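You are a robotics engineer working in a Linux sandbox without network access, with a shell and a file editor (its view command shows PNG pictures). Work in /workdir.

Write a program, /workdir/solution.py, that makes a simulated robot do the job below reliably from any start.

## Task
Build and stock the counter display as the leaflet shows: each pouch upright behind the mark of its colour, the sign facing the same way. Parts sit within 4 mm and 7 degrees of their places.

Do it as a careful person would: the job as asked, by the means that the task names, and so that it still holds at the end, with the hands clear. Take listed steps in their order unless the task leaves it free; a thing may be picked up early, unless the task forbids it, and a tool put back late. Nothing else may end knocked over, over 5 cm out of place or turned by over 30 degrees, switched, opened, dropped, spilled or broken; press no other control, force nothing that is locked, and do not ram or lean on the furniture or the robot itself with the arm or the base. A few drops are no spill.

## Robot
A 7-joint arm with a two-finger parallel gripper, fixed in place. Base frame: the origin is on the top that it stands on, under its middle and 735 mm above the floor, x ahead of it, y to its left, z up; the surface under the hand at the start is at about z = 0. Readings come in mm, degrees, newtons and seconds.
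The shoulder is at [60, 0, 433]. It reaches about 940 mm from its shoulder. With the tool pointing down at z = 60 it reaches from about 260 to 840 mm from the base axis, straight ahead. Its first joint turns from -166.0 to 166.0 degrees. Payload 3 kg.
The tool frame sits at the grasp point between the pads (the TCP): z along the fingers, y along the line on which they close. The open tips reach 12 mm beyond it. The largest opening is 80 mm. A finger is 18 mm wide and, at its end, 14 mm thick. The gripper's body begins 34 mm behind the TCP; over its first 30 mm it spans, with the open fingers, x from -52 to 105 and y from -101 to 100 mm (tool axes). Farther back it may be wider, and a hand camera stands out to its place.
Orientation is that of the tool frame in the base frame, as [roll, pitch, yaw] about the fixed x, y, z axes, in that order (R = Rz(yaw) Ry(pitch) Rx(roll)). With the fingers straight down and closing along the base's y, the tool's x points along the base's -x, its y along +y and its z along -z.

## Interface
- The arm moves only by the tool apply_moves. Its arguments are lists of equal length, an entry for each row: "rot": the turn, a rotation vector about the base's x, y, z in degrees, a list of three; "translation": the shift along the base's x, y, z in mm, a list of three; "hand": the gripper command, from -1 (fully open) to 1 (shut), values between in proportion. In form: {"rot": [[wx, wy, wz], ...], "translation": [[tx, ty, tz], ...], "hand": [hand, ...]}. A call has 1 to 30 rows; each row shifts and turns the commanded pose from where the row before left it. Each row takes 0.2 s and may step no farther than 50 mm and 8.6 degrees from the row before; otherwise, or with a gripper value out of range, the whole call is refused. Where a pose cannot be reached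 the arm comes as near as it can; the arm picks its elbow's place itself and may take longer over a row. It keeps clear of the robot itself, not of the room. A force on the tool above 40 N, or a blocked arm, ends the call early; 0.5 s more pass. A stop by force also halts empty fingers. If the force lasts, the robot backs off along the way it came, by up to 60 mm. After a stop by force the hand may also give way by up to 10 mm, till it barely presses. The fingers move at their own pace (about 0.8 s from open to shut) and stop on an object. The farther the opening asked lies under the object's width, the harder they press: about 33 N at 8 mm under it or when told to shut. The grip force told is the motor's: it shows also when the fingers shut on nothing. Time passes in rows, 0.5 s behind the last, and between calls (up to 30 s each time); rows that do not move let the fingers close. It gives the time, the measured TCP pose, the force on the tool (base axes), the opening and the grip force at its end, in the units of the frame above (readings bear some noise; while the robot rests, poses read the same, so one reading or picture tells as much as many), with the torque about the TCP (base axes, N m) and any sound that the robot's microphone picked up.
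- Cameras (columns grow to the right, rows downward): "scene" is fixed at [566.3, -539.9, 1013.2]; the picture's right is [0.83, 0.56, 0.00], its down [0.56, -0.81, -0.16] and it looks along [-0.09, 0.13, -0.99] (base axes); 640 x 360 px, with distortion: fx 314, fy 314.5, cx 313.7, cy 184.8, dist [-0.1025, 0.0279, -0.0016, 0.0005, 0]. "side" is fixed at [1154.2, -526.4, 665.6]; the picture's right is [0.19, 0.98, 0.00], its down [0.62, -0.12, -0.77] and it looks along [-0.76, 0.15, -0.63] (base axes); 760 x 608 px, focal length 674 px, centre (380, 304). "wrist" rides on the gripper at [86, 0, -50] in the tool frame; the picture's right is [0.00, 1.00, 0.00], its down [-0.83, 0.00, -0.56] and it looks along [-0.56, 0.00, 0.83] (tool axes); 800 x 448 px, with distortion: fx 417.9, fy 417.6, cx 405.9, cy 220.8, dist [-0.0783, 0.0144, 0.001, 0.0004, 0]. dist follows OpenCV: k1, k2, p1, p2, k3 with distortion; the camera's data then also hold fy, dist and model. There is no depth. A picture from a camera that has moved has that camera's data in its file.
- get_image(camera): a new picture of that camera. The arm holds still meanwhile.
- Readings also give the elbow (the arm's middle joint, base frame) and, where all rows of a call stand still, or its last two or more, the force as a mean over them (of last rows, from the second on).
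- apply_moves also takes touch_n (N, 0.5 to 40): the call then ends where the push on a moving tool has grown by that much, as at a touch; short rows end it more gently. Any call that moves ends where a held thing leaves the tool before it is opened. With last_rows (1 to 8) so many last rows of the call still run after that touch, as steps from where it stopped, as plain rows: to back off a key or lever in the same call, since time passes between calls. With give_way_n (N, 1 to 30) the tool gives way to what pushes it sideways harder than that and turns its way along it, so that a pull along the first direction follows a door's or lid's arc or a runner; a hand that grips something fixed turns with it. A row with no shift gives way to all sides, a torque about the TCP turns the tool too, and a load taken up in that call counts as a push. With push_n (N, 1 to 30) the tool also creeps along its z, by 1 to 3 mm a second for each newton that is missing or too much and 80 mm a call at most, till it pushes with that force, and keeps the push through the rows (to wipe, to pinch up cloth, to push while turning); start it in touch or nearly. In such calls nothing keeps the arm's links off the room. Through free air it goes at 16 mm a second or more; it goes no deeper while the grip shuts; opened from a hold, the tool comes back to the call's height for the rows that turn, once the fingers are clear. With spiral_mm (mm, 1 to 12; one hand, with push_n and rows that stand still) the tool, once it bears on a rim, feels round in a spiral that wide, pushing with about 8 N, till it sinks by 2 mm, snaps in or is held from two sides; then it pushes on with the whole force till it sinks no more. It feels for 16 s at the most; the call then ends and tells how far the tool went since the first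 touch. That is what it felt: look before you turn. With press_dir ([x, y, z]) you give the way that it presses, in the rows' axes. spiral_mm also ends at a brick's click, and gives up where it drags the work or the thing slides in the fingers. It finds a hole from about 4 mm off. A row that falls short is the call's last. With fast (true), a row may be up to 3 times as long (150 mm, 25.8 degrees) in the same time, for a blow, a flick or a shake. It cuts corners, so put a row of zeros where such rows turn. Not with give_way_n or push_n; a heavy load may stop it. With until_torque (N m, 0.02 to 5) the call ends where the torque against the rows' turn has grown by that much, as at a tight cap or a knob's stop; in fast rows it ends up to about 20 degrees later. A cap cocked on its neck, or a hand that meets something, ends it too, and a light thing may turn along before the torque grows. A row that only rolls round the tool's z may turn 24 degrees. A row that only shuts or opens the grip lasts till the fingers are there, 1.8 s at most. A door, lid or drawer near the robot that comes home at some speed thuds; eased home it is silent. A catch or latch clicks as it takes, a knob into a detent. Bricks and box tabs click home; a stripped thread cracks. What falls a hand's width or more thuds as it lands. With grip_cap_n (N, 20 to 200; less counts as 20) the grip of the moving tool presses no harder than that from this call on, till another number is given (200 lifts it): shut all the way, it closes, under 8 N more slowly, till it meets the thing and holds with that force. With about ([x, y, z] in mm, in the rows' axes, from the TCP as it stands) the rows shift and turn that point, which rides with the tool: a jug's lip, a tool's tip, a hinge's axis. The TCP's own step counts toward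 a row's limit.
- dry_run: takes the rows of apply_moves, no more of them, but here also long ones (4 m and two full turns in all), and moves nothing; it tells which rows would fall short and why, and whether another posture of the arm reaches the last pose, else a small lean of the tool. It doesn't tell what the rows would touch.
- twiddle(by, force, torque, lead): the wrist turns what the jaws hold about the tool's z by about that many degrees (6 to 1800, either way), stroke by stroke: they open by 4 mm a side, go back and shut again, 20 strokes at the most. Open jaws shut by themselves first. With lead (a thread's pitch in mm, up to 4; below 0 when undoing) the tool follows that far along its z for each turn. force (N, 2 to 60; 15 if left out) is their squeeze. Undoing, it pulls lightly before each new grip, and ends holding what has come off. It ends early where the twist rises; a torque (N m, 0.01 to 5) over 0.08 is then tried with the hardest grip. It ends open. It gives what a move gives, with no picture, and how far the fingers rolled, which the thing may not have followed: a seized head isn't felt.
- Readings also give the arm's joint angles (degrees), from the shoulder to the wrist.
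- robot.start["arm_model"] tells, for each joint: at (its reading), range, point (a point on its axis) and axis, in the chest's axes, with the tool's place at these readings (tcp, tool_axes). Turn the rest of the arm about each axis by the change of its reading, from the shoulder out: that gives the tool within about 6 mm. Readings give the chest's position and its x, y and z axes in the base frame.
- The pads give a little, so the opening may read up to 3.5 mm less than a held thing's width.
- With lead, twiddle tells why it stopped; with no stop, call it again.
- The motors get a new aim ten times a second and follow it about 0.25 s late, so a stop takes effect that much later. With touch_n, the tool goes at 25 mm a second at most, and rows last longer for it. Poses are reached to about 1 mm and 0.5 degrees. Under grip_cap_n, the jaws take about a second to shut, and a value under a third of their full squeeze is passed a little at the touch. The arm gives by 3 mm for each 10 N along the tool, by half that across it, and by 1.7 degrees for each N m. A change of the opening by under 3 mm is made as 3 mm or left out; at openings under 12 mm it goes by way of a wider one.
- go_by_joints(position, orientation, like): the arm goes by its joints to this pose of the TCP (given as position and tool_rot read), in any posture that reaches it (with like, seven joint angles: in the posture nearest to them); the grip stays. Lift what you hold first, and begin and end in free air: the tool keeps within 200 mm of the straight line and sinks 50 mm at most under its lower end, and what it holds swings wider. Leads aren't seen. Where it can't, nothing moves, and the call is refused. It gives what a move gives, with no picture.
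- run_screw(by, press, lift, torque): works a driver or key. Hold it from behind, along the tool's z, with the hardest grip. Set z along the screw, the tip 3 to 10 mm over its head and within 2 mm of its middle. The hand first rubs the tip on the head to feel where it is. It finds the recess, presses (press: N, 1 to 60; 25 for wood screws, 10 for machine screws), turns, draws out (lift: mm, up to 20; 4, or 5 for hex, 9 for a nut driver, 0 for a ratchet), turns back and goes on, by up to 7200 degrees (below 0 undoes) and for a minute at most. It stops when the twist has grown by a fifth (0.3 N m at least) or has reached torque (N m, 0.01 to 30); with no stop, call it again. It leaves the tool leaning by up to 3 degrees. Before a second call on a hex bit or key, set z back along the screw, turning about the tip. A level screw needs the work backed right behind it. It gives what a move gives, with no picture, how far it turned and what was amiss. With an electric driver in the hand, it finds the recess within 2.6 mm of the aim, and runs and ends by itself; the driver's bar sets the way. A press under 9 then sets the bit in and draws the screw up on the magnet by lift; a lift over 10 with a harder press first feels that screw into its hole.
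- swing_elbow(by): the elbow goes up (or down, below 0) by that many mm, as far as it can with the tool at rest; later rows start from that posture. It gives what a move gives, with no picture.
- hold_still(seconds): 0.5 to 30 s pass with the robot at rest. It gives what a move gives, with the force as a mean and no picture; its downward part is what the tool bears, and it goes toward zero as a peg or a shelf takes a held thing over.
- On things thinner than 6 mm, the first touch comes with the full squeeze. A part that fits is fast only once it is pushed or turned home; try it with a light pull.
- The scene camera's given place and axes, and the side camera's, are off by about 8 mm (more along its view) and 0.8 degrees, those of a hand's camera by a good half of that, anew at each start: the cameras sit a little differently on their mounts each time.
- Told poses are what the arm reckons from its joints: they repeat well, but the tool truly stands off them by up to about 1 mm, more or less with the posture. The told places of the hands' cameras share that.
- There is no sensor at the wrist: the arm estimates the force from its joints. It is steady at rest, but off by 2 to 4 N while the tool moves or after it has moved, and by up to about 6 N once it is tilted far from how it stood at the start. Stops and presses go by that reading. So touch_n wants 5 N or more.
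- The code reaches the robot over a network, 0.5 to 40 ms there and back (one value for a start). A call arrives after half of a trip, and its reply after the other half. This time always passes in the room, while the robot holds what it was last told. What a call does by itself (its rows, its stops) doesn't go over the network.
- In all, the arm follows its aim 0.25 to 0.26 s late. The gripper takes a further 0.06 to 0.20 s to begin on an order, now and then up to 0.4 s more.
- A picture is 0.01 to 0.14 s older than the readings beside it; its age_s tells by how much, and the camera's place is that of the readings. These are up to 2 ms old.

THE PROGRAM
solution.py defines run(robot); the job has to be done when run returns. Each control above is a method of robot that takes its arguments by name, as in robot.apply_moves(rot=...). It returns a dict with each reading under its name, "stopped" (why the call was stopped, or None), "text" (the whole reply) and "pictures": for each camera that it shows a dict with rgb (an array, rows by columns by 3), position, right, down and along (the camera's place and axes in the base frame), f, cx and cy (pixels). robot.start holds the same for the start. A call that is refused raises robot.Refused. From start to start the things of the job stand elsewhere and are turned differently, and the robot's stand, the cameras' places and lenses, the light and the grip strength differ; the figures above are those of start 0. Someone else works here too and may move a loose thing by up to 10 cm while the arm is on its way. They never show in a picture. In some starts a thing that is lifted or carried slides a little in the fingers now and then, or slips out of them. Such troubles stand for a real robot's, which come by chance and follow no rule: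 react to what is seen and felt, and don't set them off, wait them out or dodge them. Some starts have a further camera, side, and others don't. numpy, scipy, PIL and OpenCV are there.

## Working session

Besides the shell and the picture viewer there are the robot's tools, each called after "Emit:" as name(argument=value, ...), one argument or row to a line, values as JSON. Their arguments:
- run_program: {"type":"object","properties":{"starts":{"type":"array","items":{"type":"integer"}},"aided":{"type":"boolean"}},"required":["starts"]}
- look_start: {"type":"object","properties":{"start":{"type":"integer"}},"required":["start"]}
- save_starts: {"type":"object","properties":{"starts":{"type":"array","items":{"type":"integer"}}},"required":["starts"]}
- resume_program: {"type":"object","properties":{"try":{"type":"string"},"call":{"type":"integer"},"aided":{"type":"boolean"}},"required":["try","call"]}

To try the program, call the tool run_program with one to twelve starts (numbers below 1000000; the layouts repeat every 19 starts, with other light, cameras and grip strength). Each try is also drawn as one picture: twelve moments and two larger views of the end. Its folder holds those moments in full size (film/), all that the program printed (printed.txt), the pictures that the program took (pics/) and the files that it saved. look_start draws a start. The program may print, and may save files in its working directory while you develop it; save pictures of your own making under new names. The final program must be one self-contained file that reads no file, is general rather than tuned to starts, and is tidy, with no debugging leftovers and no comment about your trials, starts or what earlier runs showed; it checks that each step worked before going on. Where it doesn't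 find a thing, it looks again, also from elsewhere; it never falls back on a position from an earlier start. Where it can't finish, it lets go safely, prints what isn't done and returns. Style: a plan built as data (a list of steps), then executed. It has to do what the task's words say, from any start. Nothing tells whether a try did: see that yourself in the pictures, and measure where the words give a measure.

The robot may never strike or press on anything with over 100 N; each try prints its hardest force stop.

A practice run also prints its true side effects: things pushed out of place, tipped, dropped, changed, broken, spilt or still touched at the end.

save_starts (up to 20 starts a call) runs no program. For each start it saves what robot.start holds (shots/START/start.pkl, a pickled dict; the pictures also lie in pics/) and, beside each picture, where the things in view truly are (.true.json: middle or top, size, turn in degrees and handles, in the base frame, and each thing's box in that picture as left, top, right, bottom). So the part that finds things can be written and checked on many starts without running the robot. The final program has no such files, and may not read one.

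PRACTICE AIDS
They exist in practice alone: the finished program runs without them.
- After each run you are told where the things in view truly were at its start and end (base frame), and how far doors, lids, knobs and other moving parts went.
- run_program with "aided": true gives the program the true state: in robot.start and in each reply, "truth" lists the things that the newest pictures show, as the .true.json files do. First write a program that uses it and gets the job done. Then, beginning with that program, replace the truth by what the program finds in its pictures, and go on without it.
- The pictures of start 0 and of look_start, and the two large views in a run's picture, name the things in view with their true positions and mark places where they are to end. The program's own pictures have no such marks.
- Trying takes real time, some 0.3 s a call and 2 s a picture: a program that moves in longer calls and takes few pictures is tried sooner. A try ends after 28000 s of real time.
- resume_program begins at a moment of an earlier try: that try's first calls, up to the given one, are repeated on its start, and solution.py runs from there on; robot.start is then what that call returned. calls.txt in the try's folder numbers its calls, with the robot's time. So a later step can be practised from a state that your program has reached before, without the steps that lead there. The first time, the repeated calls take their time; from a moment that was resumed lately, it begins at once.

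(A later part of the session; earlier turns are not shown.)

Emit:
run_program(
  starts=[0,2,3,4,6,9],
  aided=true,
)

```text
start 0: the program ran to its end; ended at 1852 s after 798 calls; force stops 0; side effects: none; picture: runs/021_start0/film.png
truly, at the start (base frame, mm): display base middle [481.0, -293.0, 12.0], turned 82.0 degrees; display side middle [153.0, -216.0, 90.0], turned 4.0 degrees; display side middle [242.0, -211.0, 90.0], turned 4.0 degrees; blue step block middle [730.0, -412.0, 37.0], turned -3.0 degrees; pink rail middle [216.0, -426.0, 24.0], turned 4.0 degrees; pink rail middle [214.0, -386.0, 24.0], turned 4.0 degrees; pink rail middle [211.0, -346.0, 24.0], turned 4.0 degrees; yellow sign board middle [209.0, -306.0, 40.0], turned 4.0 degrees; chilli pouch middle [653.0, -344.0, 52.0], turned -3.0 degrees; lime pouch middle [733.0, -349.0, 52.0], turned -3.0 degrees; cheese pouch middle [813.0, -353.0, 52.0], turned -3.0 degrees; cheese pouch middle [657.0, -265.0, 52.0], turned -3.0 degrees; chilli pouch middle [737.0, -269.0, 52.0], turned -3.0 degrees; lime pouch middle [817.0, -273.0, 52.0], turned -3.0 degrees; display parts tray middle [208.0, -301.0, 13.0], turned 4.0 degrees
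truly, at the end (base frame, mm): display base middle [480.0, -293.0, 12.0], turned 82.0 degrees; display side middle [494.0, -198.0, 94.0], turned 82.0 degrees; display side middle [467.0, -386.0, 94.0], turned 82.0 degrees; blue step block middle [730.0, -412.0, 37.0], turned -3.0 degrees; pink rail middle [521.0, -297.0, 48.0], turned 82.0 degrees; pink rail middle [213.0, -383.0, 24.0], turned 3.0 degrees; pink rail middle [210.0, -343.0, 24.0], turned 4.0 degrees; yellow sign board middle [370.0, -271.0, 9.0], turned 79.0 degrees; chilli pouch middle [653.0, -344.0, 52.0], turned -3.0 degrees; lime pouch middle [733.0, -349.0, 52.0], turned -3.0 degrees; cheese pouch middle [813.0, -353.0, 52.0], turned -3.0 degrees; cheese pouch middle [657.0, -265.0, 52.0], turned -3.0 degrees; chilli pouch middle [737.0, -269.0, 52.0], turned -3.0 degrees; lime pouch middle [817.0, -273.0, 52.0], turned -3.0 degrees; counter display leaflet middle [444.0, -18.0, 133.0], turned -1.0 degrees; display parts tray middle [208.0, -299.0, 13.0], turned 4.0 degrees
Setback: injected right side
    moved v29 call 136 display side [380.0, -232.0, 84.0] yaw 41.0 tilt 0 from [242.0, -211.0, 90.0] yaw 4.0
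Setback: injected front rail
    moved v62 call 283 pink rail [263.0, -462.0, 13.0] yaw -23.0 tilt 87 from [216.0, -426.0, 24.0] yaw 4.0
Setback: the fingers met something at the rail
Setback: injected sign
Setback: no sign can be taken
Setback: no sign can be taken
Setback: no sign can be taken
Setback: no sign can be taken
Setback: no sign can be taken
Setback: no sign can be taken
Not done: sign
   base [ 482.  -291.9] 81.4 marks ('green', 'yellow', 'red')
END calls 798 pics 196 time 1851.9 cpu 662

start 2: the program ran to its end; ended at 1021 s after 632 calls; force stops 0; side effects: none; picture: runs/021_start2/film.png
truly, at the start (base frame, mm): display base middle [418.0, -267.0, 12.0], turned 77.0 degrees; display side middle [63.0, -213.0, 90.0], turned 1.0 degrees; display side middle [153.0, -212.0, 90.0], turned 1.0 degrees; blue step block middle [675.0, -425.0, 37.0], turned -6.0 degrees; pink rail middle [115.0, -426.0, 24.0], turned 1.0 degrees; pink rail middle [115.0, -386.0, 24.0], turned 1.0 degrees; pink rail middle [115.0, -346.0, 24.0], turned 1.0 degrees; yellow sign board middle [114.0, -306.0, 40.0], turned 1.0 degrees; chilli pouch middle [602.0, -354.0, 52.0], turned -6.0 degrees; lime pouch middle [682.0, -363.0, 52.0], turned -6.0 degrees; cheese pouch middle [761.0, -371.0, 52.0], turned -6.0 degrees; cheese pouch middle [611.0, -275.0, 52.0], turned -6.0 degrees; chilli pouch middle [690.0, -283.0, 52.0], turned -6.0 degrees; lime pouch middle [770.0, -292.0, 52.0], turned -6.0 degrees; counter display leaflet middle [445.0, 7.0, 133.0], turned -6.0 degrees
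truly, at the end (base frame, mm): display base middle [414.0, -267.0, 12.0], turned 77.0 degrees; display side middle [436.0, -174.0, 94.0], turned 77.0 degrees; display side middle [393.0, -359.0, 94.0], turned 77.0 degrees; blue step block middle [675.0, -425.0, 37.0], turned -6.0 degrees; pink rail middle [453.0, -276.0, 48.0], turned 77.0 degrees; pink rail middle [115.0, -386.0, 24.0], turned 1.0 degrees; pink rail middle [115.0, -346.0, 24.0], turned 1.0 degrees; yellow sign board middle [376.0, -258.0, 176.0], turned 77.0 degrees; chilli pouch middle [602.0, -354.0, 52.0], turned -6.0 degrees; lime pouch middle [682.0, -363.0, 52.0], turned -6.0 degrees; cheese pouch middle [761.0, -371.0, 52.0], turned -6.0 degrees; cheese pouch middle [611.0, -275.0, 52.0], turned -6.0 degrees; chilli pouch middle [690.0, -283.0, 52.0], turned -6.0 degrees; lime pouch middle [770.0, -292.0, 52.0], turned -6.0 degrees; counter display leaflet middle [445.0, 7.0, 133.0], turned -6.0 degrees; pouch tray middle [687.0, -318.0, 13.0], turned -6.0 degrees
    held display side v23 off [ 1.37 -4.16  2.42] tilt 3 o=5.5
    held display side v24 off [ 1.17 -3.99  2.13] tilt 3 o=5.5
Setback: injected right side low
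Setback: injected front rail
Setback: injected sign low
The display is done.
   base [ 413.2 -267.2] 76.8 marks ('green', 'yellow', 'red')
END calls 632 pics 119 time 1020.9 cpu 196

start 3: the program ran to its end; ended at 881 s after 502 calls; force stops 0; side effects: none; picture: runs/021_start3/film.png
truly, at the start (base frame, mm): display base middle [540.0, 50.0, 12.0], turned -150.0 degrees; display side middle [670.0, -306.0, 90.0], turned 135.0 degrees; display side middle [606.0, -243.0, 90.0], turned 135.0 degrees; blue step block middle [374.0, 303.0, 37.0], turned 135.0 degrees; pink rail middle [785.0, -120.0, 24.0], turned 135.0 degrees; pink rail middle [757.0, -148.0, 24.0], turned 135.0 degrees; pink rail middle [728.0, -177.0, 24.0], turned 135.0 degrees; yellow sign board middle [700.0, -205.0, 40.0], turned 135.0 degrees; chilli pouch middle [386.0, 202.0, 52.0], turned 135.0 degrees; lime pouch middle [329.0, 259.0, 52.0], turned 135.0 degrees; cheese pouch middle [273.0, 315.0, 52.0], turned 135.0 degrees; cheese pouch middle [329.0, 146.0, 52.0], turned 135.0 degrees; chilli pouch middle [272.0, 202.0, 52.0], turned 135.0 degrees; lime pouch middle [216.0, 259.0, 52.0], turned 135.0 degrees; pouch tray middle [297.0, 227.0, 13.0], turned 135.0 degrees
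truly, at the end (base frame, mm): display base middle [540.0, 50.0, 12.0], turned -150.0 degrees; display side middle [622.0, 97.0, 94.0], turned -150.0 degrees; display side middle [458.0, 2.0, 94.0], turned -150.0 degrees; blue step block middle [374.0, 303.0, 37.0], turned 135.0 degrees; pink rail middle [521.0, 84.0, 48.0], turned 30.0 degrees; pink rail middle [756.0, -149.0, 24.0], turned 135.0 degrees; pink rail middle [728.0, -177.0, 24.0], turned 135.0 degrees; yellow sign board middle [559.0, 15.0, 176.0], turned -150.0 degrees; chilli pouch middle [386.0, 202.0, 52.0], turned 135.0 degrees; lime pouch middle [329.0, 259.0, 52.0], turned 135.0 degrees; cheese pouch middle [273.0, 315.0, 52.0], turned 135.0 degrees; cheese pouch middle [329.0, 146.0, 52.0], turned 135.0 degrees; chilli pouch middle [272.0, 202.0, 52.0], turned 135.0 degrees; lime pouch middle [216.0, 259.0, 52.0], turned 135.0 degrees; pouch tray middle [297.0, 227.0, 13.0], turned 135.0 degrees; counter display leaflet middle [304.0, -249.0, 133.0], turned 124.0 degrees
Setback: injected right side
    moved v29 call 136 display side [532.0, -110.0, 84.0] yaw 173.0 tilt 0 from [606.0, -243.0, 90.0] yaw 135.0
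Setback: injected front rail low
Setback: injected sign low
The display is done.
   base [540.3  49.5] -149.9 marks ('green', 'yellow', 'red')
END calls 502 pics 107 time 881.2 cpu 204

start 4: the program ran to its end; ended at 823 s after 444 calls; force stops 0; side effects: none; picture: runs/021_start4/film.png
truly, at the start (base frame, mm): display base middle [401.0, 373.0, 12.0], turned 98.0 degrees; display side middle [707.0, 257.0, 90.0], turned 180.0 degrees; display side middle [617.0, 257.0, 90.0], turned 180.0 degrees; blue step block middle [66.0, 490.0, 37.0], turned -178.0 degrees; pink rail middle [658.0, 470.0, 24.0], turned 180.0 degrees; pink rail middle [658.0, 430.0, 24.0], turned 180.0 degrees; pink rail middle [658.0, 390.0, 24.0], turned 180.0 degrees; yellow sign board middle [658.0, 350.0, 40.0], turned 180.0 degrees; chilli pouch middle [149.0, 430.0, 52.0], turned -178.0 degrees; lime pouch middle [69.0, 427.0, 52.0], turned -178.0 degrees; cheese pouch middle [-11.0, 424.0, 52.0], turned -178.0 degrees; cheese pouch middle [152.0, 350.0, 52.0], turned -178.0 degrees; chilli pouch middle [72.0, 347.0, 52.0], turned -178.0 degrees; lime pouch middle [-8.0, 344.0, 52.0], turned -178.0 degrees; pouch tray middle [70.0, 382.0, 13.0], turned -178.0 degrees
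truly, at the end (base frame, mm): display base middle [401.0, 373.0, 12.0], turned 98.0 degrees; display side middle [413.0, 279.0, 94.0], turned 98.0 degrees; display side middle [387.0, 467.0, 94.0], turned 98.0 degrees; blue step block middle [66.0, 490.0, 37.0], turned -178.0 degrees; pink rail middle [440.0, 380.0, 48.0], turned 98.0 degrees; pink rail middle [658.0, 430.0, 24.0], turned 180.0 degrees; pink rail middle [658.0, 390.0, 24.0], turned 180.0 degrees; yellow sign board middle [361.0, 367.0, 176.0], turned 98.0 degrees; chilli pouch middle [149.0, 430.0, 52.0], turned -178.0 degrees; lime pouch middle [69.0, 427.0, 52.0], turned -178.0 degrees; cheese pouch middle [-11.0, 424.0, 52.0], turned -178.0 degrees; cheese pouch middle [152.0, 350.0, 52.0], turned -178.0 degrees; chilli pouch middle [72.0, 347.0, 52.0], turned -178.0 degrees; lime pouch middle [-8.0, 344.0, 52.0], turned -178.0 degrees; counter display leaflet middle [421.0, 40.0, 133.0], turned 178.0 degrees; display parts tray middle [658.0, 345.0, 13.0], turned 180.0 degrees
Setback: injected right side
    moved v29 call 131 display side [605.0, 273.0, 90.0] yaw 175.0 tilt 0 from [617.0, 257.0, 90.0] yaw 180.0
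Setback: injected front rail
    moved v51 call 243 pink rail [650.0, 468.0, 32.0] yaw 178.0 tilt 4 from [658.0, 470.0, 24.0] yaw 180.0
Setback: injected sign low
The display is done.
   base [399.5 373. ] 97.8 marks ('green', 'yellow', 'red')
END calls 444 pics 101 time 822.7 cpu 180

start 6: the program ran to its end; ended at 2824 s after 1617 calls; force stops 3, the hardest at 40 N; side effects: none; picture: runs/021_start6/film.png
truly, at the start (base frame, mm): display base middle [349.0, -387.0, 12.0], turned 74.0 degrees; display side middle [-16.0, -275.0, 90.0], turned 11.0 degrees; display side middle [73.0, -259.0, 90.0], turned 11.0 degrees; blue step block middle [597.0, -469.0, 37.0], turned -10.0 degrees; pink rail middle [73.0, -475.0, 24.0], turned 11.0 degrees; pink rail middle [65.0, -436.0, 24.0], turned 11.0 degrees; pink rail middle [58.0, -397.0, 24.0], turned 11.0 degrees; yellow sign board middle [51.0, -357.0, 40.0], turned 11.0 degrees; chilli pouch middle [529.0, -393.0, 52.0], turned -10.0 degrees; lime pouch middle [608.0, -407.0, 52.0], turned -10.0 degrees; cheese pouch middle [686.0, -420.0, 52.0], turned -10.0 degrees; cheese pouch middle [542.0, -314.0, 52.0], turned -10.0 degrees; chilli pouch middle [621.0, -328.0, 52.0], turned -10.0 degrees; lime pouch middle [700.0, -341.0, 52.0], turned -10.0 degrees; counter display leaflet middle [456.0, -42.0, 133.0], turned -7.0 degrees; pouch tray middle [615.0, -362.0, 13.0], turned -10.0 degrees
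truly, at the end (base frame, mm): display base middle [348.0, -387.0, 12.0], turned 74.0 degrees; display side middle [321.0, -478.0, 94.0], turned 74.0 degrees; display side middle [374.0, -295.0, 94.0], turned 73.0 degrees; blue step block middle [597.0, -469.0, 37.0], turned -10.0 degrees; pink rail middle [386.0, -399.0, 48.0], turned 74.0 degrees; pink rail middle [63.0, -438.0, 24.0], turned 12.0 degrees; pink rail middle [56.0, -398.0, 24.0], turned 12.0 degrees; yellow sign board middle [309.0, -376.0, 176.0], turned 74.0 degrees; chilli pouch middle [529.0, -393.0, 52.0], turned -10.0 degrees; lime pouch middle [608.0, -407.0, 52.0], turned -10.0 degrees; cheese pouch middle [686.0, -420.0, 52.0], turned -10.0 degrees; cheese pouch middle [542.0, -314.0, 52.0], turned -10.0 degrees; chilli pouch middle [621.0, -328.0, 52.0], turned -10.0 degrees; lime pouch middle [700.0, -341.0, 52.0], turned -10.0 degrees; counter display leaflet middle [456.0, -42.0, 133.0], turned -7.0 degrees; pouch tray middle [615.0, -362.0, 13.0], turned -10.0 degrees
Setback: injected right side
    moved v29 call 137 display side [274.0, -237.0, 3.0] yaw -77.0 tilt 90 from [73.0, -259.0, 90.0] yaw 11.0
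    moved v41 call 187 display side [273.0, -238.0, 3.0] yaw -60.0 tilt 90 from [274.0, -237.0, 3.0] yaw -77.0
Setback: the right side will not go in
Setback: the right side will not go in
Setback: injected front rail
Setback: the fingers did not get the rail
Setback: the rail is not where it was
Setback: the rail is not where it was
Setback: the rail is not where it was
Setback: injected sign
The display is done.
   base [ 348.4 -386.6] 73.0 marks ('green', 'yellow', 'red')
END calls 1617 pics 290 time 2823.8 cpu 658

start 9: the program ran to its end; ended at 1826 s after 831 calls; force stops 0; side effects: none; picture: runs/021_start9/film.png
truly, at the start (base frame, mm): display base middle [444.0, -316.0, 12.0], turned 19.0 degrees; display side middle [108.0, -255.0, 90.0], turned 1.0 degrees; display side middle [198.0, -254.0, 90.0], turned 1.0 degrees; blue step block middle [733.0, -431.0, 37.0], turned -1.0 degrees; pink rail middle [160.0, -468.0, 24.0], turned 1.0 degrees; pink rail middle [159.0, -428.0, 24.0], turned 1.0 degrees; pink rail middle [159.0, -388.0, 24.0], turned 1.0 degrees; yellow sign board middle [159.0, -348.0, 40.0], turned 1.0 degrees; chilli pouch middle [654.0, -367.0, 52.0], turned -1.0 degrees; lime pouch middle [734.0, -368.0, 52.0], turned -1.0 degrees; cheese pouch middle [814.0, -369.0, 52.0], turned -1.0 degrees; cheese pouch middle [655.0, -287.0, 52.0], turned -1.0 degrees; chilli pouch middle [735.0, -288.0, 52.0], turned -1.0 degrees; lime pouch middle [815.0, -289.0, 52.0], turned -1.0 degrees; counter display leaflet middle [473.0, -36.0, 133.0], turned -8.0 degrees
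truly, at the end (base frame, mm): display base middle [444.0, -316.0, 12.0], turned 19.0 degrees; display side middle [534.0, -286.0, 94.0], turned 19.0 degrees; display side middle [357.0, -354.0, 100.0], turned 19.0 degrees; blue step block middle [733.0, -431.0, 37.0], turned -1.0 degrees; pink rail middle [165.0, -508.0, 9.0], turned 1.0 degrees; pink rail middle [159.0, -428.0, 24.0], turned 1.0 degrees; pink rail middle [159.0, -388.0, 24.0], turned 1.0 degrees; yellow sign board middle [159.0, -348.0, 40.0], turned 1.0 degrees; chilli pouch middle [654.0, -367.0, 52.0], turned -1.0 degrees; lime pouch middle [734.0, -368.0, 52.0], turned -1.0 degrees; cheese pouch middle [814.0, -369.0, 52.0], turned -1.0 degrees; cheese pouch middle [655.0, -287.0, 52.0], turned -1.0 degrees; chilli pouch middle [735.0, -288.0, 52.0], turned -1.0 degrees; lime pouch middle [815.0, -289.0, 52.0], turned -1.0 degrees; display parts tray middle [158.0, -343.0, 13.0], turned 1.0 degrees
Setback: injected right side
    moved v33 call 138 display side [277.0, -208.0, 14.0] yaw 1.0 tilt 86 from [198.0, -254.0, 90.0] yaw 1.0
    held display side v51 off [-9.67  3.03 -0.79] tilt 79 o=20.9
Setback: the side is not where it was
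Setback: injected front rail
Setback: the fingers met something at the rail
Setback: the fingers met something at the rail
Setback: the fingers met something at the rail
Setback: the fingers met something at the rail
Setback: the fingers met something at the rail
Setback: the fingers met something at the rail
Not done: front rail, sign
   base [ 445.1 -316.4] 19.0 marks ('green', 'yellow', 'red')
END calls 831 pics 195 time 1826.4 cpu 548
```

```bash
cd /workdir; grep -v -E "spot_display|lead |leaflet" runs/021_start9/log.txt | sed -n 22,135p | cut -c1-230
```

```text
    fit spot_standing ['rail'] v[17, 18, 19] d=[ 0.02 -0.01 -0.16  0.02  0.11  0.  ] s=0.92 n=490 ends=0.69
    missing {} cpu 4.3 []
    missing {} cpu 52.6 []
[64] t=127.8 select left side
[64] t=127.8 select left side
    grasp [ 0.   4.  95.5] z [ 0.    0.37 -0.93] x [0.   0.93 0.37] lean 0 cost 2.3 at [ 198.53 -254.12    6.08] seat [-95.2   0.   10. ] width 5.5 cpu 1.9
[64] t=127.8 take left side
    fit fit ['side'] v[20, 21] d=[-0.86  0.17  0.4   0.   -0.04  0.15] s=0.82 n=493 ends=0.79
    fit fit ['side'] v[22] d=[-0.18 -0.26  0.23  0.07 -0.14  0.04] s=0.91 n=130 ends=0.92
    held display side v23 off [-0.1   0.98 -0.3 ] tilt 0 o=5.5
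    fit measure_grip ['side'] v[23] d=[-0.12  0.88 -0.01  0.02 -0.05  0.1 ] s=0.98 n=88 ends=0.93
[85] t=170.0 seat left side
    held display side v24 off [-1.25  1.38  0.03] tilt 0 o=5.5
    fit measure_grip ['side'] v[24] d=[-0.48  0.82 -0.11 -0.11 -0.12  0.04] s=0.89 n=88 ends=0.00
    fit fit ['base'] v[24] d=[ 0.05  0.05  0.07 -0.03 -0.04  0.  ] s=0.98 n=315 ends=0.99
    held display side v25 off [-1.06  1.94 -0.02] tilt 0 o=5.5
    fit measure_grip ['side'] v[25] d=[-0.16  0.77 -0.04 -0.11 -0.08  0.03] s=0.91 n=88 ends=0.67
    fit fit ['base'] v[25] d=[ 0.16 -0.28  0.05 -0.01 -0.09  0.04] s=0.91 n=328 ends=0.98
  [95] apply_moves t=184.3 p=[353.0, -345.0, 105.7] F=[-0.4, -0.2, 2.3] o=5.5 j=[-53, 31, 2, 129, 10, 42, 11] stop=stopped in row 12: the force on the tool changed by as much  []
    held display side v26 off [-0.86  1.02 -0.18] tilt 0 o=5.5
    fit measure_grip ['side'] v[26] d=[-0.31  1.   -0.07 -0.24  0.13  0.  ] s=0.90 n=78 ends=0.00
    fit fit ['base'] v[26] d=[-0.14  0.33  0.12  0.03  0.07 -0.24] s=0.90 n=273 ends=0.92
[97] t=185.3 release
[99] t=187.9 inspect
    fit fit ['base'] v[27, 28] d=[-0.29  0.28 -0.34  0.02 -0.09  0.03] s=0.92 n=472 ends=0.97
    fit judge ['side'] v[27, 28] d=[ 0.21  0.03  0.46  0.1   0.27 -0.21] s=0.86 n=335 ends=0.91
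[109] t=200.5 select right side
[109] t=200.5 select right side
    grasp [ 0.   4.  95.5] z [ 0.    0.37 -0.93] x [0.   0.93 0.37] lean 0 cost 3.1 at [ 108.16 -255.01    6.27] seat [95.2  0.  10. ] width 5.5 cpu 0.4
[109] t=200.5 take right side
    fit fit ['side'] v[29, 30] d=[-0.27 -0.39 -0.56  0.07 -0.05 -0.14] s=0.80 n=447 ends=0.77
    fit fit ['side'] v[31] d=[-0.84  0.25  0.52  0.02 -0.15 -0.28] s=0.90 n=128 ends=0.87
    held display side v32 off [-0.27  0.04 -0.78] tilt 0 o=5.5
    fit measure_grip ['side'] v[32] d=[-0.65  0.79 -0.12  0.25 -0.21  0.19] s=0.97 n=88 ends=0.98
Setback: injected right side
[134] t=237.8 survey
EVENT     moved v33 call 138 display side [277.0, -208.0, 14.0] yaw 1.0 tilt 86 from [198.0, -254.0, 90.0] yaw 1.0
    fit fit ['base'] v[34, 35] d=[-0.03 -0.05 -0.38  0.14 -0.03 -0.  ] s=0.97 n=822 ends=1.00
[156] t=269.0 spot_standing
    fit spot_standing ['pouch'] v[36, 37, 38] d=[ 0.01  0.02  0.11 -0.03 -0.02  0.04] s=0.59 n=98 ends=0.77
    fit spot_standing ['pouch'] v[36, 37, 38] d=[-0.06 -0.02  0.14  0.02 -0.04 -0.1 ] s=0.68 n=86 ends=0.71
    fit spot_standing ['pouch'] v[36, 37, 38] d=[-0.   -0.02 -0.06  0.01 -0.02  0.15] s=0.54 n=107 ends=0.72
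    fit spot_standing ['pouch'] v[36, 37, 38] d=[ 0.02 -0.01 -0.13  0.01  0.    0.08] s=0.54 n=108 ends=0.60
    fit spot_standing ['pouch'] v[36, 37, 38] d=[-0.01 -0.03 -0.24  0.02  0.01 -0.08] s=0.51 n=108 ends=0.73
    fit spot_standing ['pouch'] v[36, 37, 38] d=[ 0.73  0.04 -0.08 -0.04  0.01  0.01] s=0.60 n=95 ends=0.55
    fit spot_standing ['step block'] v[36, 37, 38] d=[ 0.04 -0.1  -0.45  0.2   0.08 -0.  ] s=0.91 n=852 ends=0.86
    missing {'side card': 1, 'rail pink': 3, 'sign yellow': 1} cpu 12.8 []
[167] t=301.7 spot_standing
    fit spot_standing ['sign'] v[39, 40, 41] d=[ 0.01  0.19 -0.08 -0.34  0.02 -0.01] s=0.92 n=609 ends=0.74
    fit spot_standing ['rail'] v[39, 40, 41] d=[-0.08  0.09  0.63  0.31 -0.02  0.02] s=0.92 n=447 ends=0.66
    fit spot_standing ['rail'] v[39, 40, 41] d=[-0.02 -0.04  0.41  0.13 -0.05 -0.  ] s=0.86 n=534 ends=0.48
    fit spot_standing ['rail'] v[39, 40, 41] d=[-0.02  0.02  0.74 -0.05 -0.05 -0.  ] s=0.77 n=508 ends=0.44
    missing {'side card': 1, 'rail pink': 2} cpu 10.8 []
[176] t=329.9 spot_standing
    missing {'side card': 1, 'rail pink': 2} cpu 5.4 []
[176] t=329.9 spot_fallen
    missing {'rail pink': 1} cpu 23.0 [('side', [278.0, -208.0, 14.0], 86)]
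[187] t=377.7 spot_standing
    fit spot_standing ['rail'] v[45, 46, 47] d=[-0.03 -0.01  0.53  0.03 -0.1  -0.  ] s=0.91 n=633 ends=0.63
    missing {} cpu 3.8 [('side', [278.0, -208.0, 14.0], 86)]
    missing {} cpu 65.3 [('side', [278.0, -208.0, 14.0], 86)]
[187] t=377.7 select right side
    grasp [ 10.68  40.33 150.35] z [-0.89  0.17  0.43] x [0.44 0.   0.9 ] lean 0.0 cost 21.3 at [ 323.74 -277.6     8.2 ] seat False width 22 cpu 3.9
[187] t=377.7 take right side
    fit fit ['side'] v[48, 49, 50] d=[-0.36  0.06 -0.35 -0.24  0.04 -0.5 ] s=0.91 n=536 ends=0.90
EVENT     held display side v51 off [-9.67  3.03 -0.79] tilt 79 o=20.9
    fit measure_grip ['side'] v[51] d=[-0.56  0.03 -0.8   0.06 -0.03 -0.08] s=0.37 n=34 ends=0.29
    fit measure_grip ['side'] v[51] d=[ 1.44  0.09 -3.8   0.05  3.82 -0.06] s=0.50 n=30 ends=0.41
    fit measure_grip ['side'] v[51] d=[-3.05  0.11 -0.21  0.01  6.28 -0.01] s=0.67 n=22 ends=0.53
    fit measure_grip ['side'] v[51] d=[-2.81 -0.13 -0.34 -0.94  5.9  -0.34] s=0.59 n=21 ends=0.54
[210] t=424.8 set_down right side
EVENT     held display side v52 off [-28.17   7.81   3.42] tilt 69 o=20.9
EVENT     moved v52 call 215 display side [357.0, -354.0, 100.0] yaw 19.0 tilt 8 from [355.0, -348.0, 94.0] yaw 19.0
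    fit measure_grip ['side'] v[52] d=[-1.64 -0.11 -1.   -0.06  0.03  0.05] s=0.51 n=19 ends=0.55
    fit measure_grip ['side'] v[52] d=[-0.51 -0.29 -1.9   0.02  1.84  0.01] s=0.49 n=19 ends=0.55
    fit measure_grip ['side'] v[52] d=[ 1.17 -0.74 -3.07  0.12  6.22  0.03] s=0.57 n=23 ends=0.62
    fit measure_grip ['side'] v[52] d=[-0.51 -0.05 -1.98  2.97  2.83  2.28] s=0.52 n=30 ends=0.57
  [217] apply_moves t=449.4 p=[-34.4, -495.9, 18.0] F=[0.9, -0.9, 2.3] o=20.6 j=[-103, 49, 1, 112, 7, 41, -16] stop=stopped in row 16: the force on the tool changed by as much  []
[218] t=450.2 release
    set down at [ -75.34 -566.85    6.66] tilt 89.8 cpu 10.2
[220] t=452.6 select right side
    grasp [  6.96  42.   150.73] z [-0.99  0.   -0.1 ] x [-0.1   0.    0.99] lean 0.0 cost 4.0 at [ -75.68 -650.85    6.33] seat False width 22 cpu 0.9
[220] t=452.6 take right side
EVENT     moved v53 call 225 display side [-72.0, -565.0, 3.0] yaw -101.0 tilt 90 from [108.0, -255.0, 90.0] yaw 1.0
    fit fit ['side'] v[53, 54, 55] d=[ 3.08  0.72  0.42 -0.1  -2.35  0.35] s=0.48 n=609 ends=0.50
Setback: the side is not where it was
[235] t=481.6 survey
    fit fit ['base'] v[57, 58] d=[-0.3   0.06  0.17  0.01 -0.07 -0.02] s=0.95 n=836 ends=0.91
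[257] t=516.1 spot_standing
    fit spot_standing ['pouch'] v[59, 60, 61] d=[-0.25  0.01  0.29 -0.05 -0.04 -0.11] s=0.70 n=86 ends=0.77
    fit spot_standing ['pouch'] v[59, 60, 61] d=[-0.01 -0.02 -0.1   0.01 -0.03  0.05] s=0.59 n=98 ends=0.75
    fit spot_standing ['pouch'] v[59, 60, 61] d=[-0.03 -0.01  0.12  0.03 -0.01  0.09] s=0.55 n=108 ends=0.69
    fit spot_standing ['pouch'] v[59, 60, 61] d=[-0.    0.01 -0.2  -0.01  0.    0.09] s=0.52 n=108 ends=0.72
    fit spot_standing ['pouch'] v[59, 60, 61] d=[ 0.03 -0.02  0.09  0.03  0.    0.04] s=0.48 n=108 ends=0.52
    fit spot_standing ['pouch'] v[59, 60, 61] d=[ 0.04  0.01  0.07 -0.    0.01  0.09] s=0.68 n=86 ends=0.48
    fit spot_standing ['step block'] v[59, 60, 61] d=[ 0.03 -0.01 -0.26  0.04  0.07  0.  ] s=0.91 n=852 ends=0.86
    missing {'side card': 1, 'rail pink': 3, 'sign yellow': 1} cpu 13.0 []
[268] t=549.0 spot_standing
    fit spot_standing ['sign'] v[62, 63, 64] d=[ 0.01 -0.18 -0.22  0.32 -0.02 -0.01] s=0.92 n=613 ends=0.73
    fit spot_standing ['rail'] v[62, 63, 64] d=[-0.03  0.34  0.43  0.31 -0.02  0.02] s=0.93 n=446 ends=0.72
    fit spot_standing ['rail'] v[62, 63, 64] d=[-0.03 -0.02  0.16  0.08 -0.09 -0.  ] s=0.87 n=534 ends=0.56
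    fit spot_standing ['rail'] v[62, 63, 64] d=[ 0.01  0.02  0.48 -0.06 -0.03  0.  ] s=0.76 n=508 ends=0.42
    missing {'side card': 1, 'rail pink': 1} cpu 11.9 []
[277] t=576.1 spot_standing
    missing {'side card': 1, 'rail pink': 1} cpu 6.3 []
[277] t=576.1 spot_fallen
    missing {} cpu 14.7 [('side', [-71.0, -566.0, 3.0], 90)]
    missing {} cpu 54.2 [('side', [-71.0, -566.0, 3.0], 90)]
[277] t=576.1 select right side
    grasp [ 10.97  42.   146.12] z [-0.99  0.   -0.1 ] x [-0.1   0.    0.99] lean 0.0 cost 5.3 at [ -68.05 -649.67    2.76] seat False width 22 cpu 0.6
[277] t=576.1 take right side
    fit fit ['side'] v[68, 69, 70] d=[-0.09 -0.08  0.05 -0.23  0.08 -0.17] s=0.93 n=617 ends=0.92
    held display side v71 off [-0.17  2.65 -1.2 ] tilt 90 o=22.6
    fit measure_grip ['side'] v[71] d=[-1.12  1.57 -0.69 -0.03  0.01 -0.  ] s=0.58 n=32 ends=0.54
```

```bash
cd /workdir; cat > dev/log.sh <<'E'
#!/bin/bash
# log.sh RUN_startN from to  -- the log without the survey's noise
grep -n -v -E "spot_display|lead |leaflet|spot_standing|  missing|\['base'\]" /workdir/runs/$1/log.txt | awk -F: -v a=$2 -v b=$3 '$1>=a && $1<=b' | cut -c1-${4:-200}
E
chmod +x dev/log.sh; dev/log.sh 021_start9 160 330 190 | head -70;  python3 dev/shots.py 021/9 2 1 1 48 51 52 71
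```

```text
164:[277] t=576.1 select right side
165:    grasp [ 10.97  42.   146.12] z [-0.99  0.   -0.1 ] x [-0.1   0.    0.99] lean 0.0 cost 5.3 at [ -68.05 -649.67    2.76] seat False width 22 cpu 0.6
166:[277] t=576.1 take right side
167:    fit fit ['side'] v[68, 69, 70] d=[-0.09 -0.08  0.05 -0.23  0.08 -0.17] s=0.93 n=617 ends=0.92
168:    held display side v71 off [-0.17  2.65 -1.2 ] tilt 90 o=22.6
169:    fit measure_grip ['side'] v[71] d=[-1.12  1.57 -0.69 -0.03  0.01 -0.  ] s=0.58 n=32 ends=0.54
170:    fit measure_grip ['side'] v[71] d=[-1.33  1.58 -0.56 -0.08 -0.25  0.07] s=0.53 n=33 ends=0.46
171:    fit measure_grip ['side'] v[71] d=[-1.84  1.61  1.04 -0.06  3.99  0.  ] s=0.52 n=29 ends=0.54
172:    fit measure_grip ['side'] v[71] d=[-1.05  1.75 -0.78 -0.7  -0.01 -0.97] s=0.58 n=32 ends=0.54
173:[301] t=644.9 set_down right side
174:    held display side v72 off [-1.47  1.34 -0.2 ] tilt 2 o=22.6
175:    fit measure_grip ['side'] v[72] d=[-0.89  1.6  -0.56 -0.06  0.09  0.02] s=0.50 n=32 ends=0.54
176:    fit measure_grip ['side'] v[72] d=[-2.26  1.85  1.22 -0.04  2.47 -0.11] s=0.51 n=30 ends=0.54
177:    fit measure_grip ['side'] v[72] d=[-1.68  1.81 -0.08 -0.   -1.35  0.01] s=0.59 n=31 ends=0.62
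178:    fit measure_grip ['side'] v[72] d=[-1.24  1.8  -0.36 -0.58  0.15 -1.37] s=0.70 n=36 ends=0.62
179:  [308] apply_moves t=661.6 p=[-44.9, -326.8, 146.5] F=[0.1, -1.8, 2.4] o=22.6 j=[-110, 51, -2, 103, 8, 110, 4] stop=stopped in row 11: the force on the tool changed by as much  []
180:[309] t=662.4 release
181:    set down at [ -74.52 -296.81   84.  ] tilt 0.0 cpu 3.8
182:[311] t=665.0 select right side
183:    grasp [  0.    42.   147.92] z [-0.   -0.26 -0.97] x [-0.   -0.97  0.26] lean 0 cost 1.3 at [ -74.52 -296.81    0.  ] seat [95.2  0.  10. ] width 5.5 cpu 0.5
184:[311] t=665.0 take right side
185:EVENT     moved v73 call 317 display side [-75.0, -296.0, 84.0] yaw -119.0 tilt 0 from [108.0, -255.0, 90.0] yaw 1.0
186:    fit fit ['side'] v[73, 74, 75] d=[-0.41  0.08 -0.03 -0.02  0.13  0.54] s=0.88 n=676 ends=0.88
187:    fit fit ['side'] v[76] d=[ 0.06  0.03  0.12  0.02  0.12 -0.22] s=0.86 n=124 ends=0.62
188:    held display side v77 off [ 0.16 -0.67 -0.25] tilt 0 o=5.8
189:    fit measure_grip ['side'] v[77] d=[-0.05  0.15 -0.07 -0.08 -0.02 -0.1 ] s=0.80 n=99 ends=0.55
190:[338] t=704.0 seat right side
191:    held display side v78 off [-0.08 -1.28 -0.47] tilt 0 o=5.8
192:    fit measure_grip ['side'] v[78] d=[ 0.75 -0.23  0.4  -0.07  0.25  0.11] s=0.82 n=104 ends=0.65
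194:    held display side v79 off [-0.29 -0.02 -0.55] tilt 1 o=5.8
195:    fit measure_grip ['side'] v[79] d=[ 1.37 -0.24  0.45  0.02  0.14  0.17] s=0.85 n=107 ends=0.59
197:    held display side v80 off [-0.18  0.29 -0.35] tilt 0 o=5.8
198:    fit measure_grip ['side'] v[80] d=[ 1.07 -0.59  0.55 -0.05  0.1   0.05] s=0.86 n=107 ends=0.59
200:[354] t=723.8 release
201:[356] t=726.9 inspect
203:    fit judge ['side'] v[81, 82] d=[-0.01  0.2   0.54  0.07 -0.08  0.08] s=0.82 n=373 ends=0.86
204:[366] t=739.7 select front rail
205:[366] t=739.7 select front rail
206:    grasp [-8.  0. 24.] z [ 0.  0. -1.] x [-1.  0. -0.] lean 0 cost 0.2 at [ 160.33 -468.      6.16] seat [  0. -40.  30.] width 5.5 cpu 7.3
207:[366] t=739.7 take front rail
208:    fit fit ['rail'] v[83, 84] d=[ 0.19 -0.13  0.52  0.2  -0.03 -0.01] s=0.89 n=461 ends=0.86
209:    fit fit ['rail'] v[85] d=[-0.    0.24 -0.03 -0.01  0.06  0.1 ] s=0.93 n=74 ends=0.00
210:    held pink rail v86 off [-0.68 -0.2  -0.17] tilt 0 o=5.5
211:    fit measure_grip ['rail'] v[86] d=[-0.   -0.27 -0.03 -0.01 -0.03 -0.07] s=0.77 n=30 ends=0.00
212:Setback: injected front rail
213:[393] t=787.4 survey
214:EVENT     moved v87 call 397 pink rail [165.0, -508.0, 9.0] yaw 1.0 tilt 111 from [160.0, -468.0, 24.0] yaw 1.0
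244:[444] t=896.6 spot_fallen
250:[444] t=896.6 select front rail
251:    grasp [-4.7  -4.42 16.51] z [-0.07  0.94  0.34] x [1.   0.07 0.  ] lean 0.0 cost 12.7 at [ 165.41 -491.25   15.64] seat False width 36.0 cpu 3.6
252:[444] t=896.6 take front rail
253:    fit fit ['rail'] v[102, 103, 104] d=[ 0.03 -0.42 -0.03 -0.18 -0.02  0.01] s=0.93 n=468 ends=0.86
254:  [465] apply_moves t=962.1 p=[169.6, -509.1, 18.5] F=[0.4, -0.7, 2.5] o=51.9 j=[-80, 47, 2, 123, 12, 10, -88] stop=stopped in row 6: the force on the tool changed by as much a []
255:Setback: the fingers met something at the rail
256:[466] t=963.4 survey
282:[508] t=1051.5 spot_fallen
288:[508] t=1051.5 select front rail
289:    grasp [-0.    4.08 16.51] z [ 0.   -0.94  0.34] x [-1.  0.  0.] lean 0.0 cost 12.2 at [ 165.29 -491.18   15.73] seat False width 36.0 cpu 3.5
290:[508] t=1051.5 take front rail
291:    fit fit ['rail'] v[117, 118, 119] d=[-0.09  0.4   0.2   0.32  0.02 -0.1 ] s=0.92 n=465 ends=0.79
292:  [529] apply_moves t=1112.5 p=[165.2, -508.9, 18.0] F=[1.0, -0.4, 0.8] o=51.9 j=[-77, 47, -1, 123, 4, 11, -82] stop=stopped in row 6: the force on the tool changed by as much a []
293:Setback: the fingers met something at the rail
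294:[530] t=1113.9 survey
320:[572] t=1204.3 spot_fallen
326:[572] t=1204.3 select front rail
327:    grasp [-35.     4.08  16.51] z [ 0.   -0.94  0.34] x [-1.  0.  0.] lean 0.0 cost 12.5 at [ 165.13 -491.27   15.41] seat False width 36.0 cpu 3.0
328:[572] t=1204.3 take front rail
329:    fit fit ['rail'] v[132, 133, 134] d=[-0.09  0.84  0.13  0.42  0.03  0.01] s=0.89 n=467 ends=0.78
330:  [591] apply_moves t=1262.6 p=[129.9, -509.6, 17.8] F=[0.2, -0.3, 2.4] o=51.9 j=[-82, 46, 0, 124, 3, 10, -85] stop=stopped in row 6: the force on the tool changed by as much a []
```

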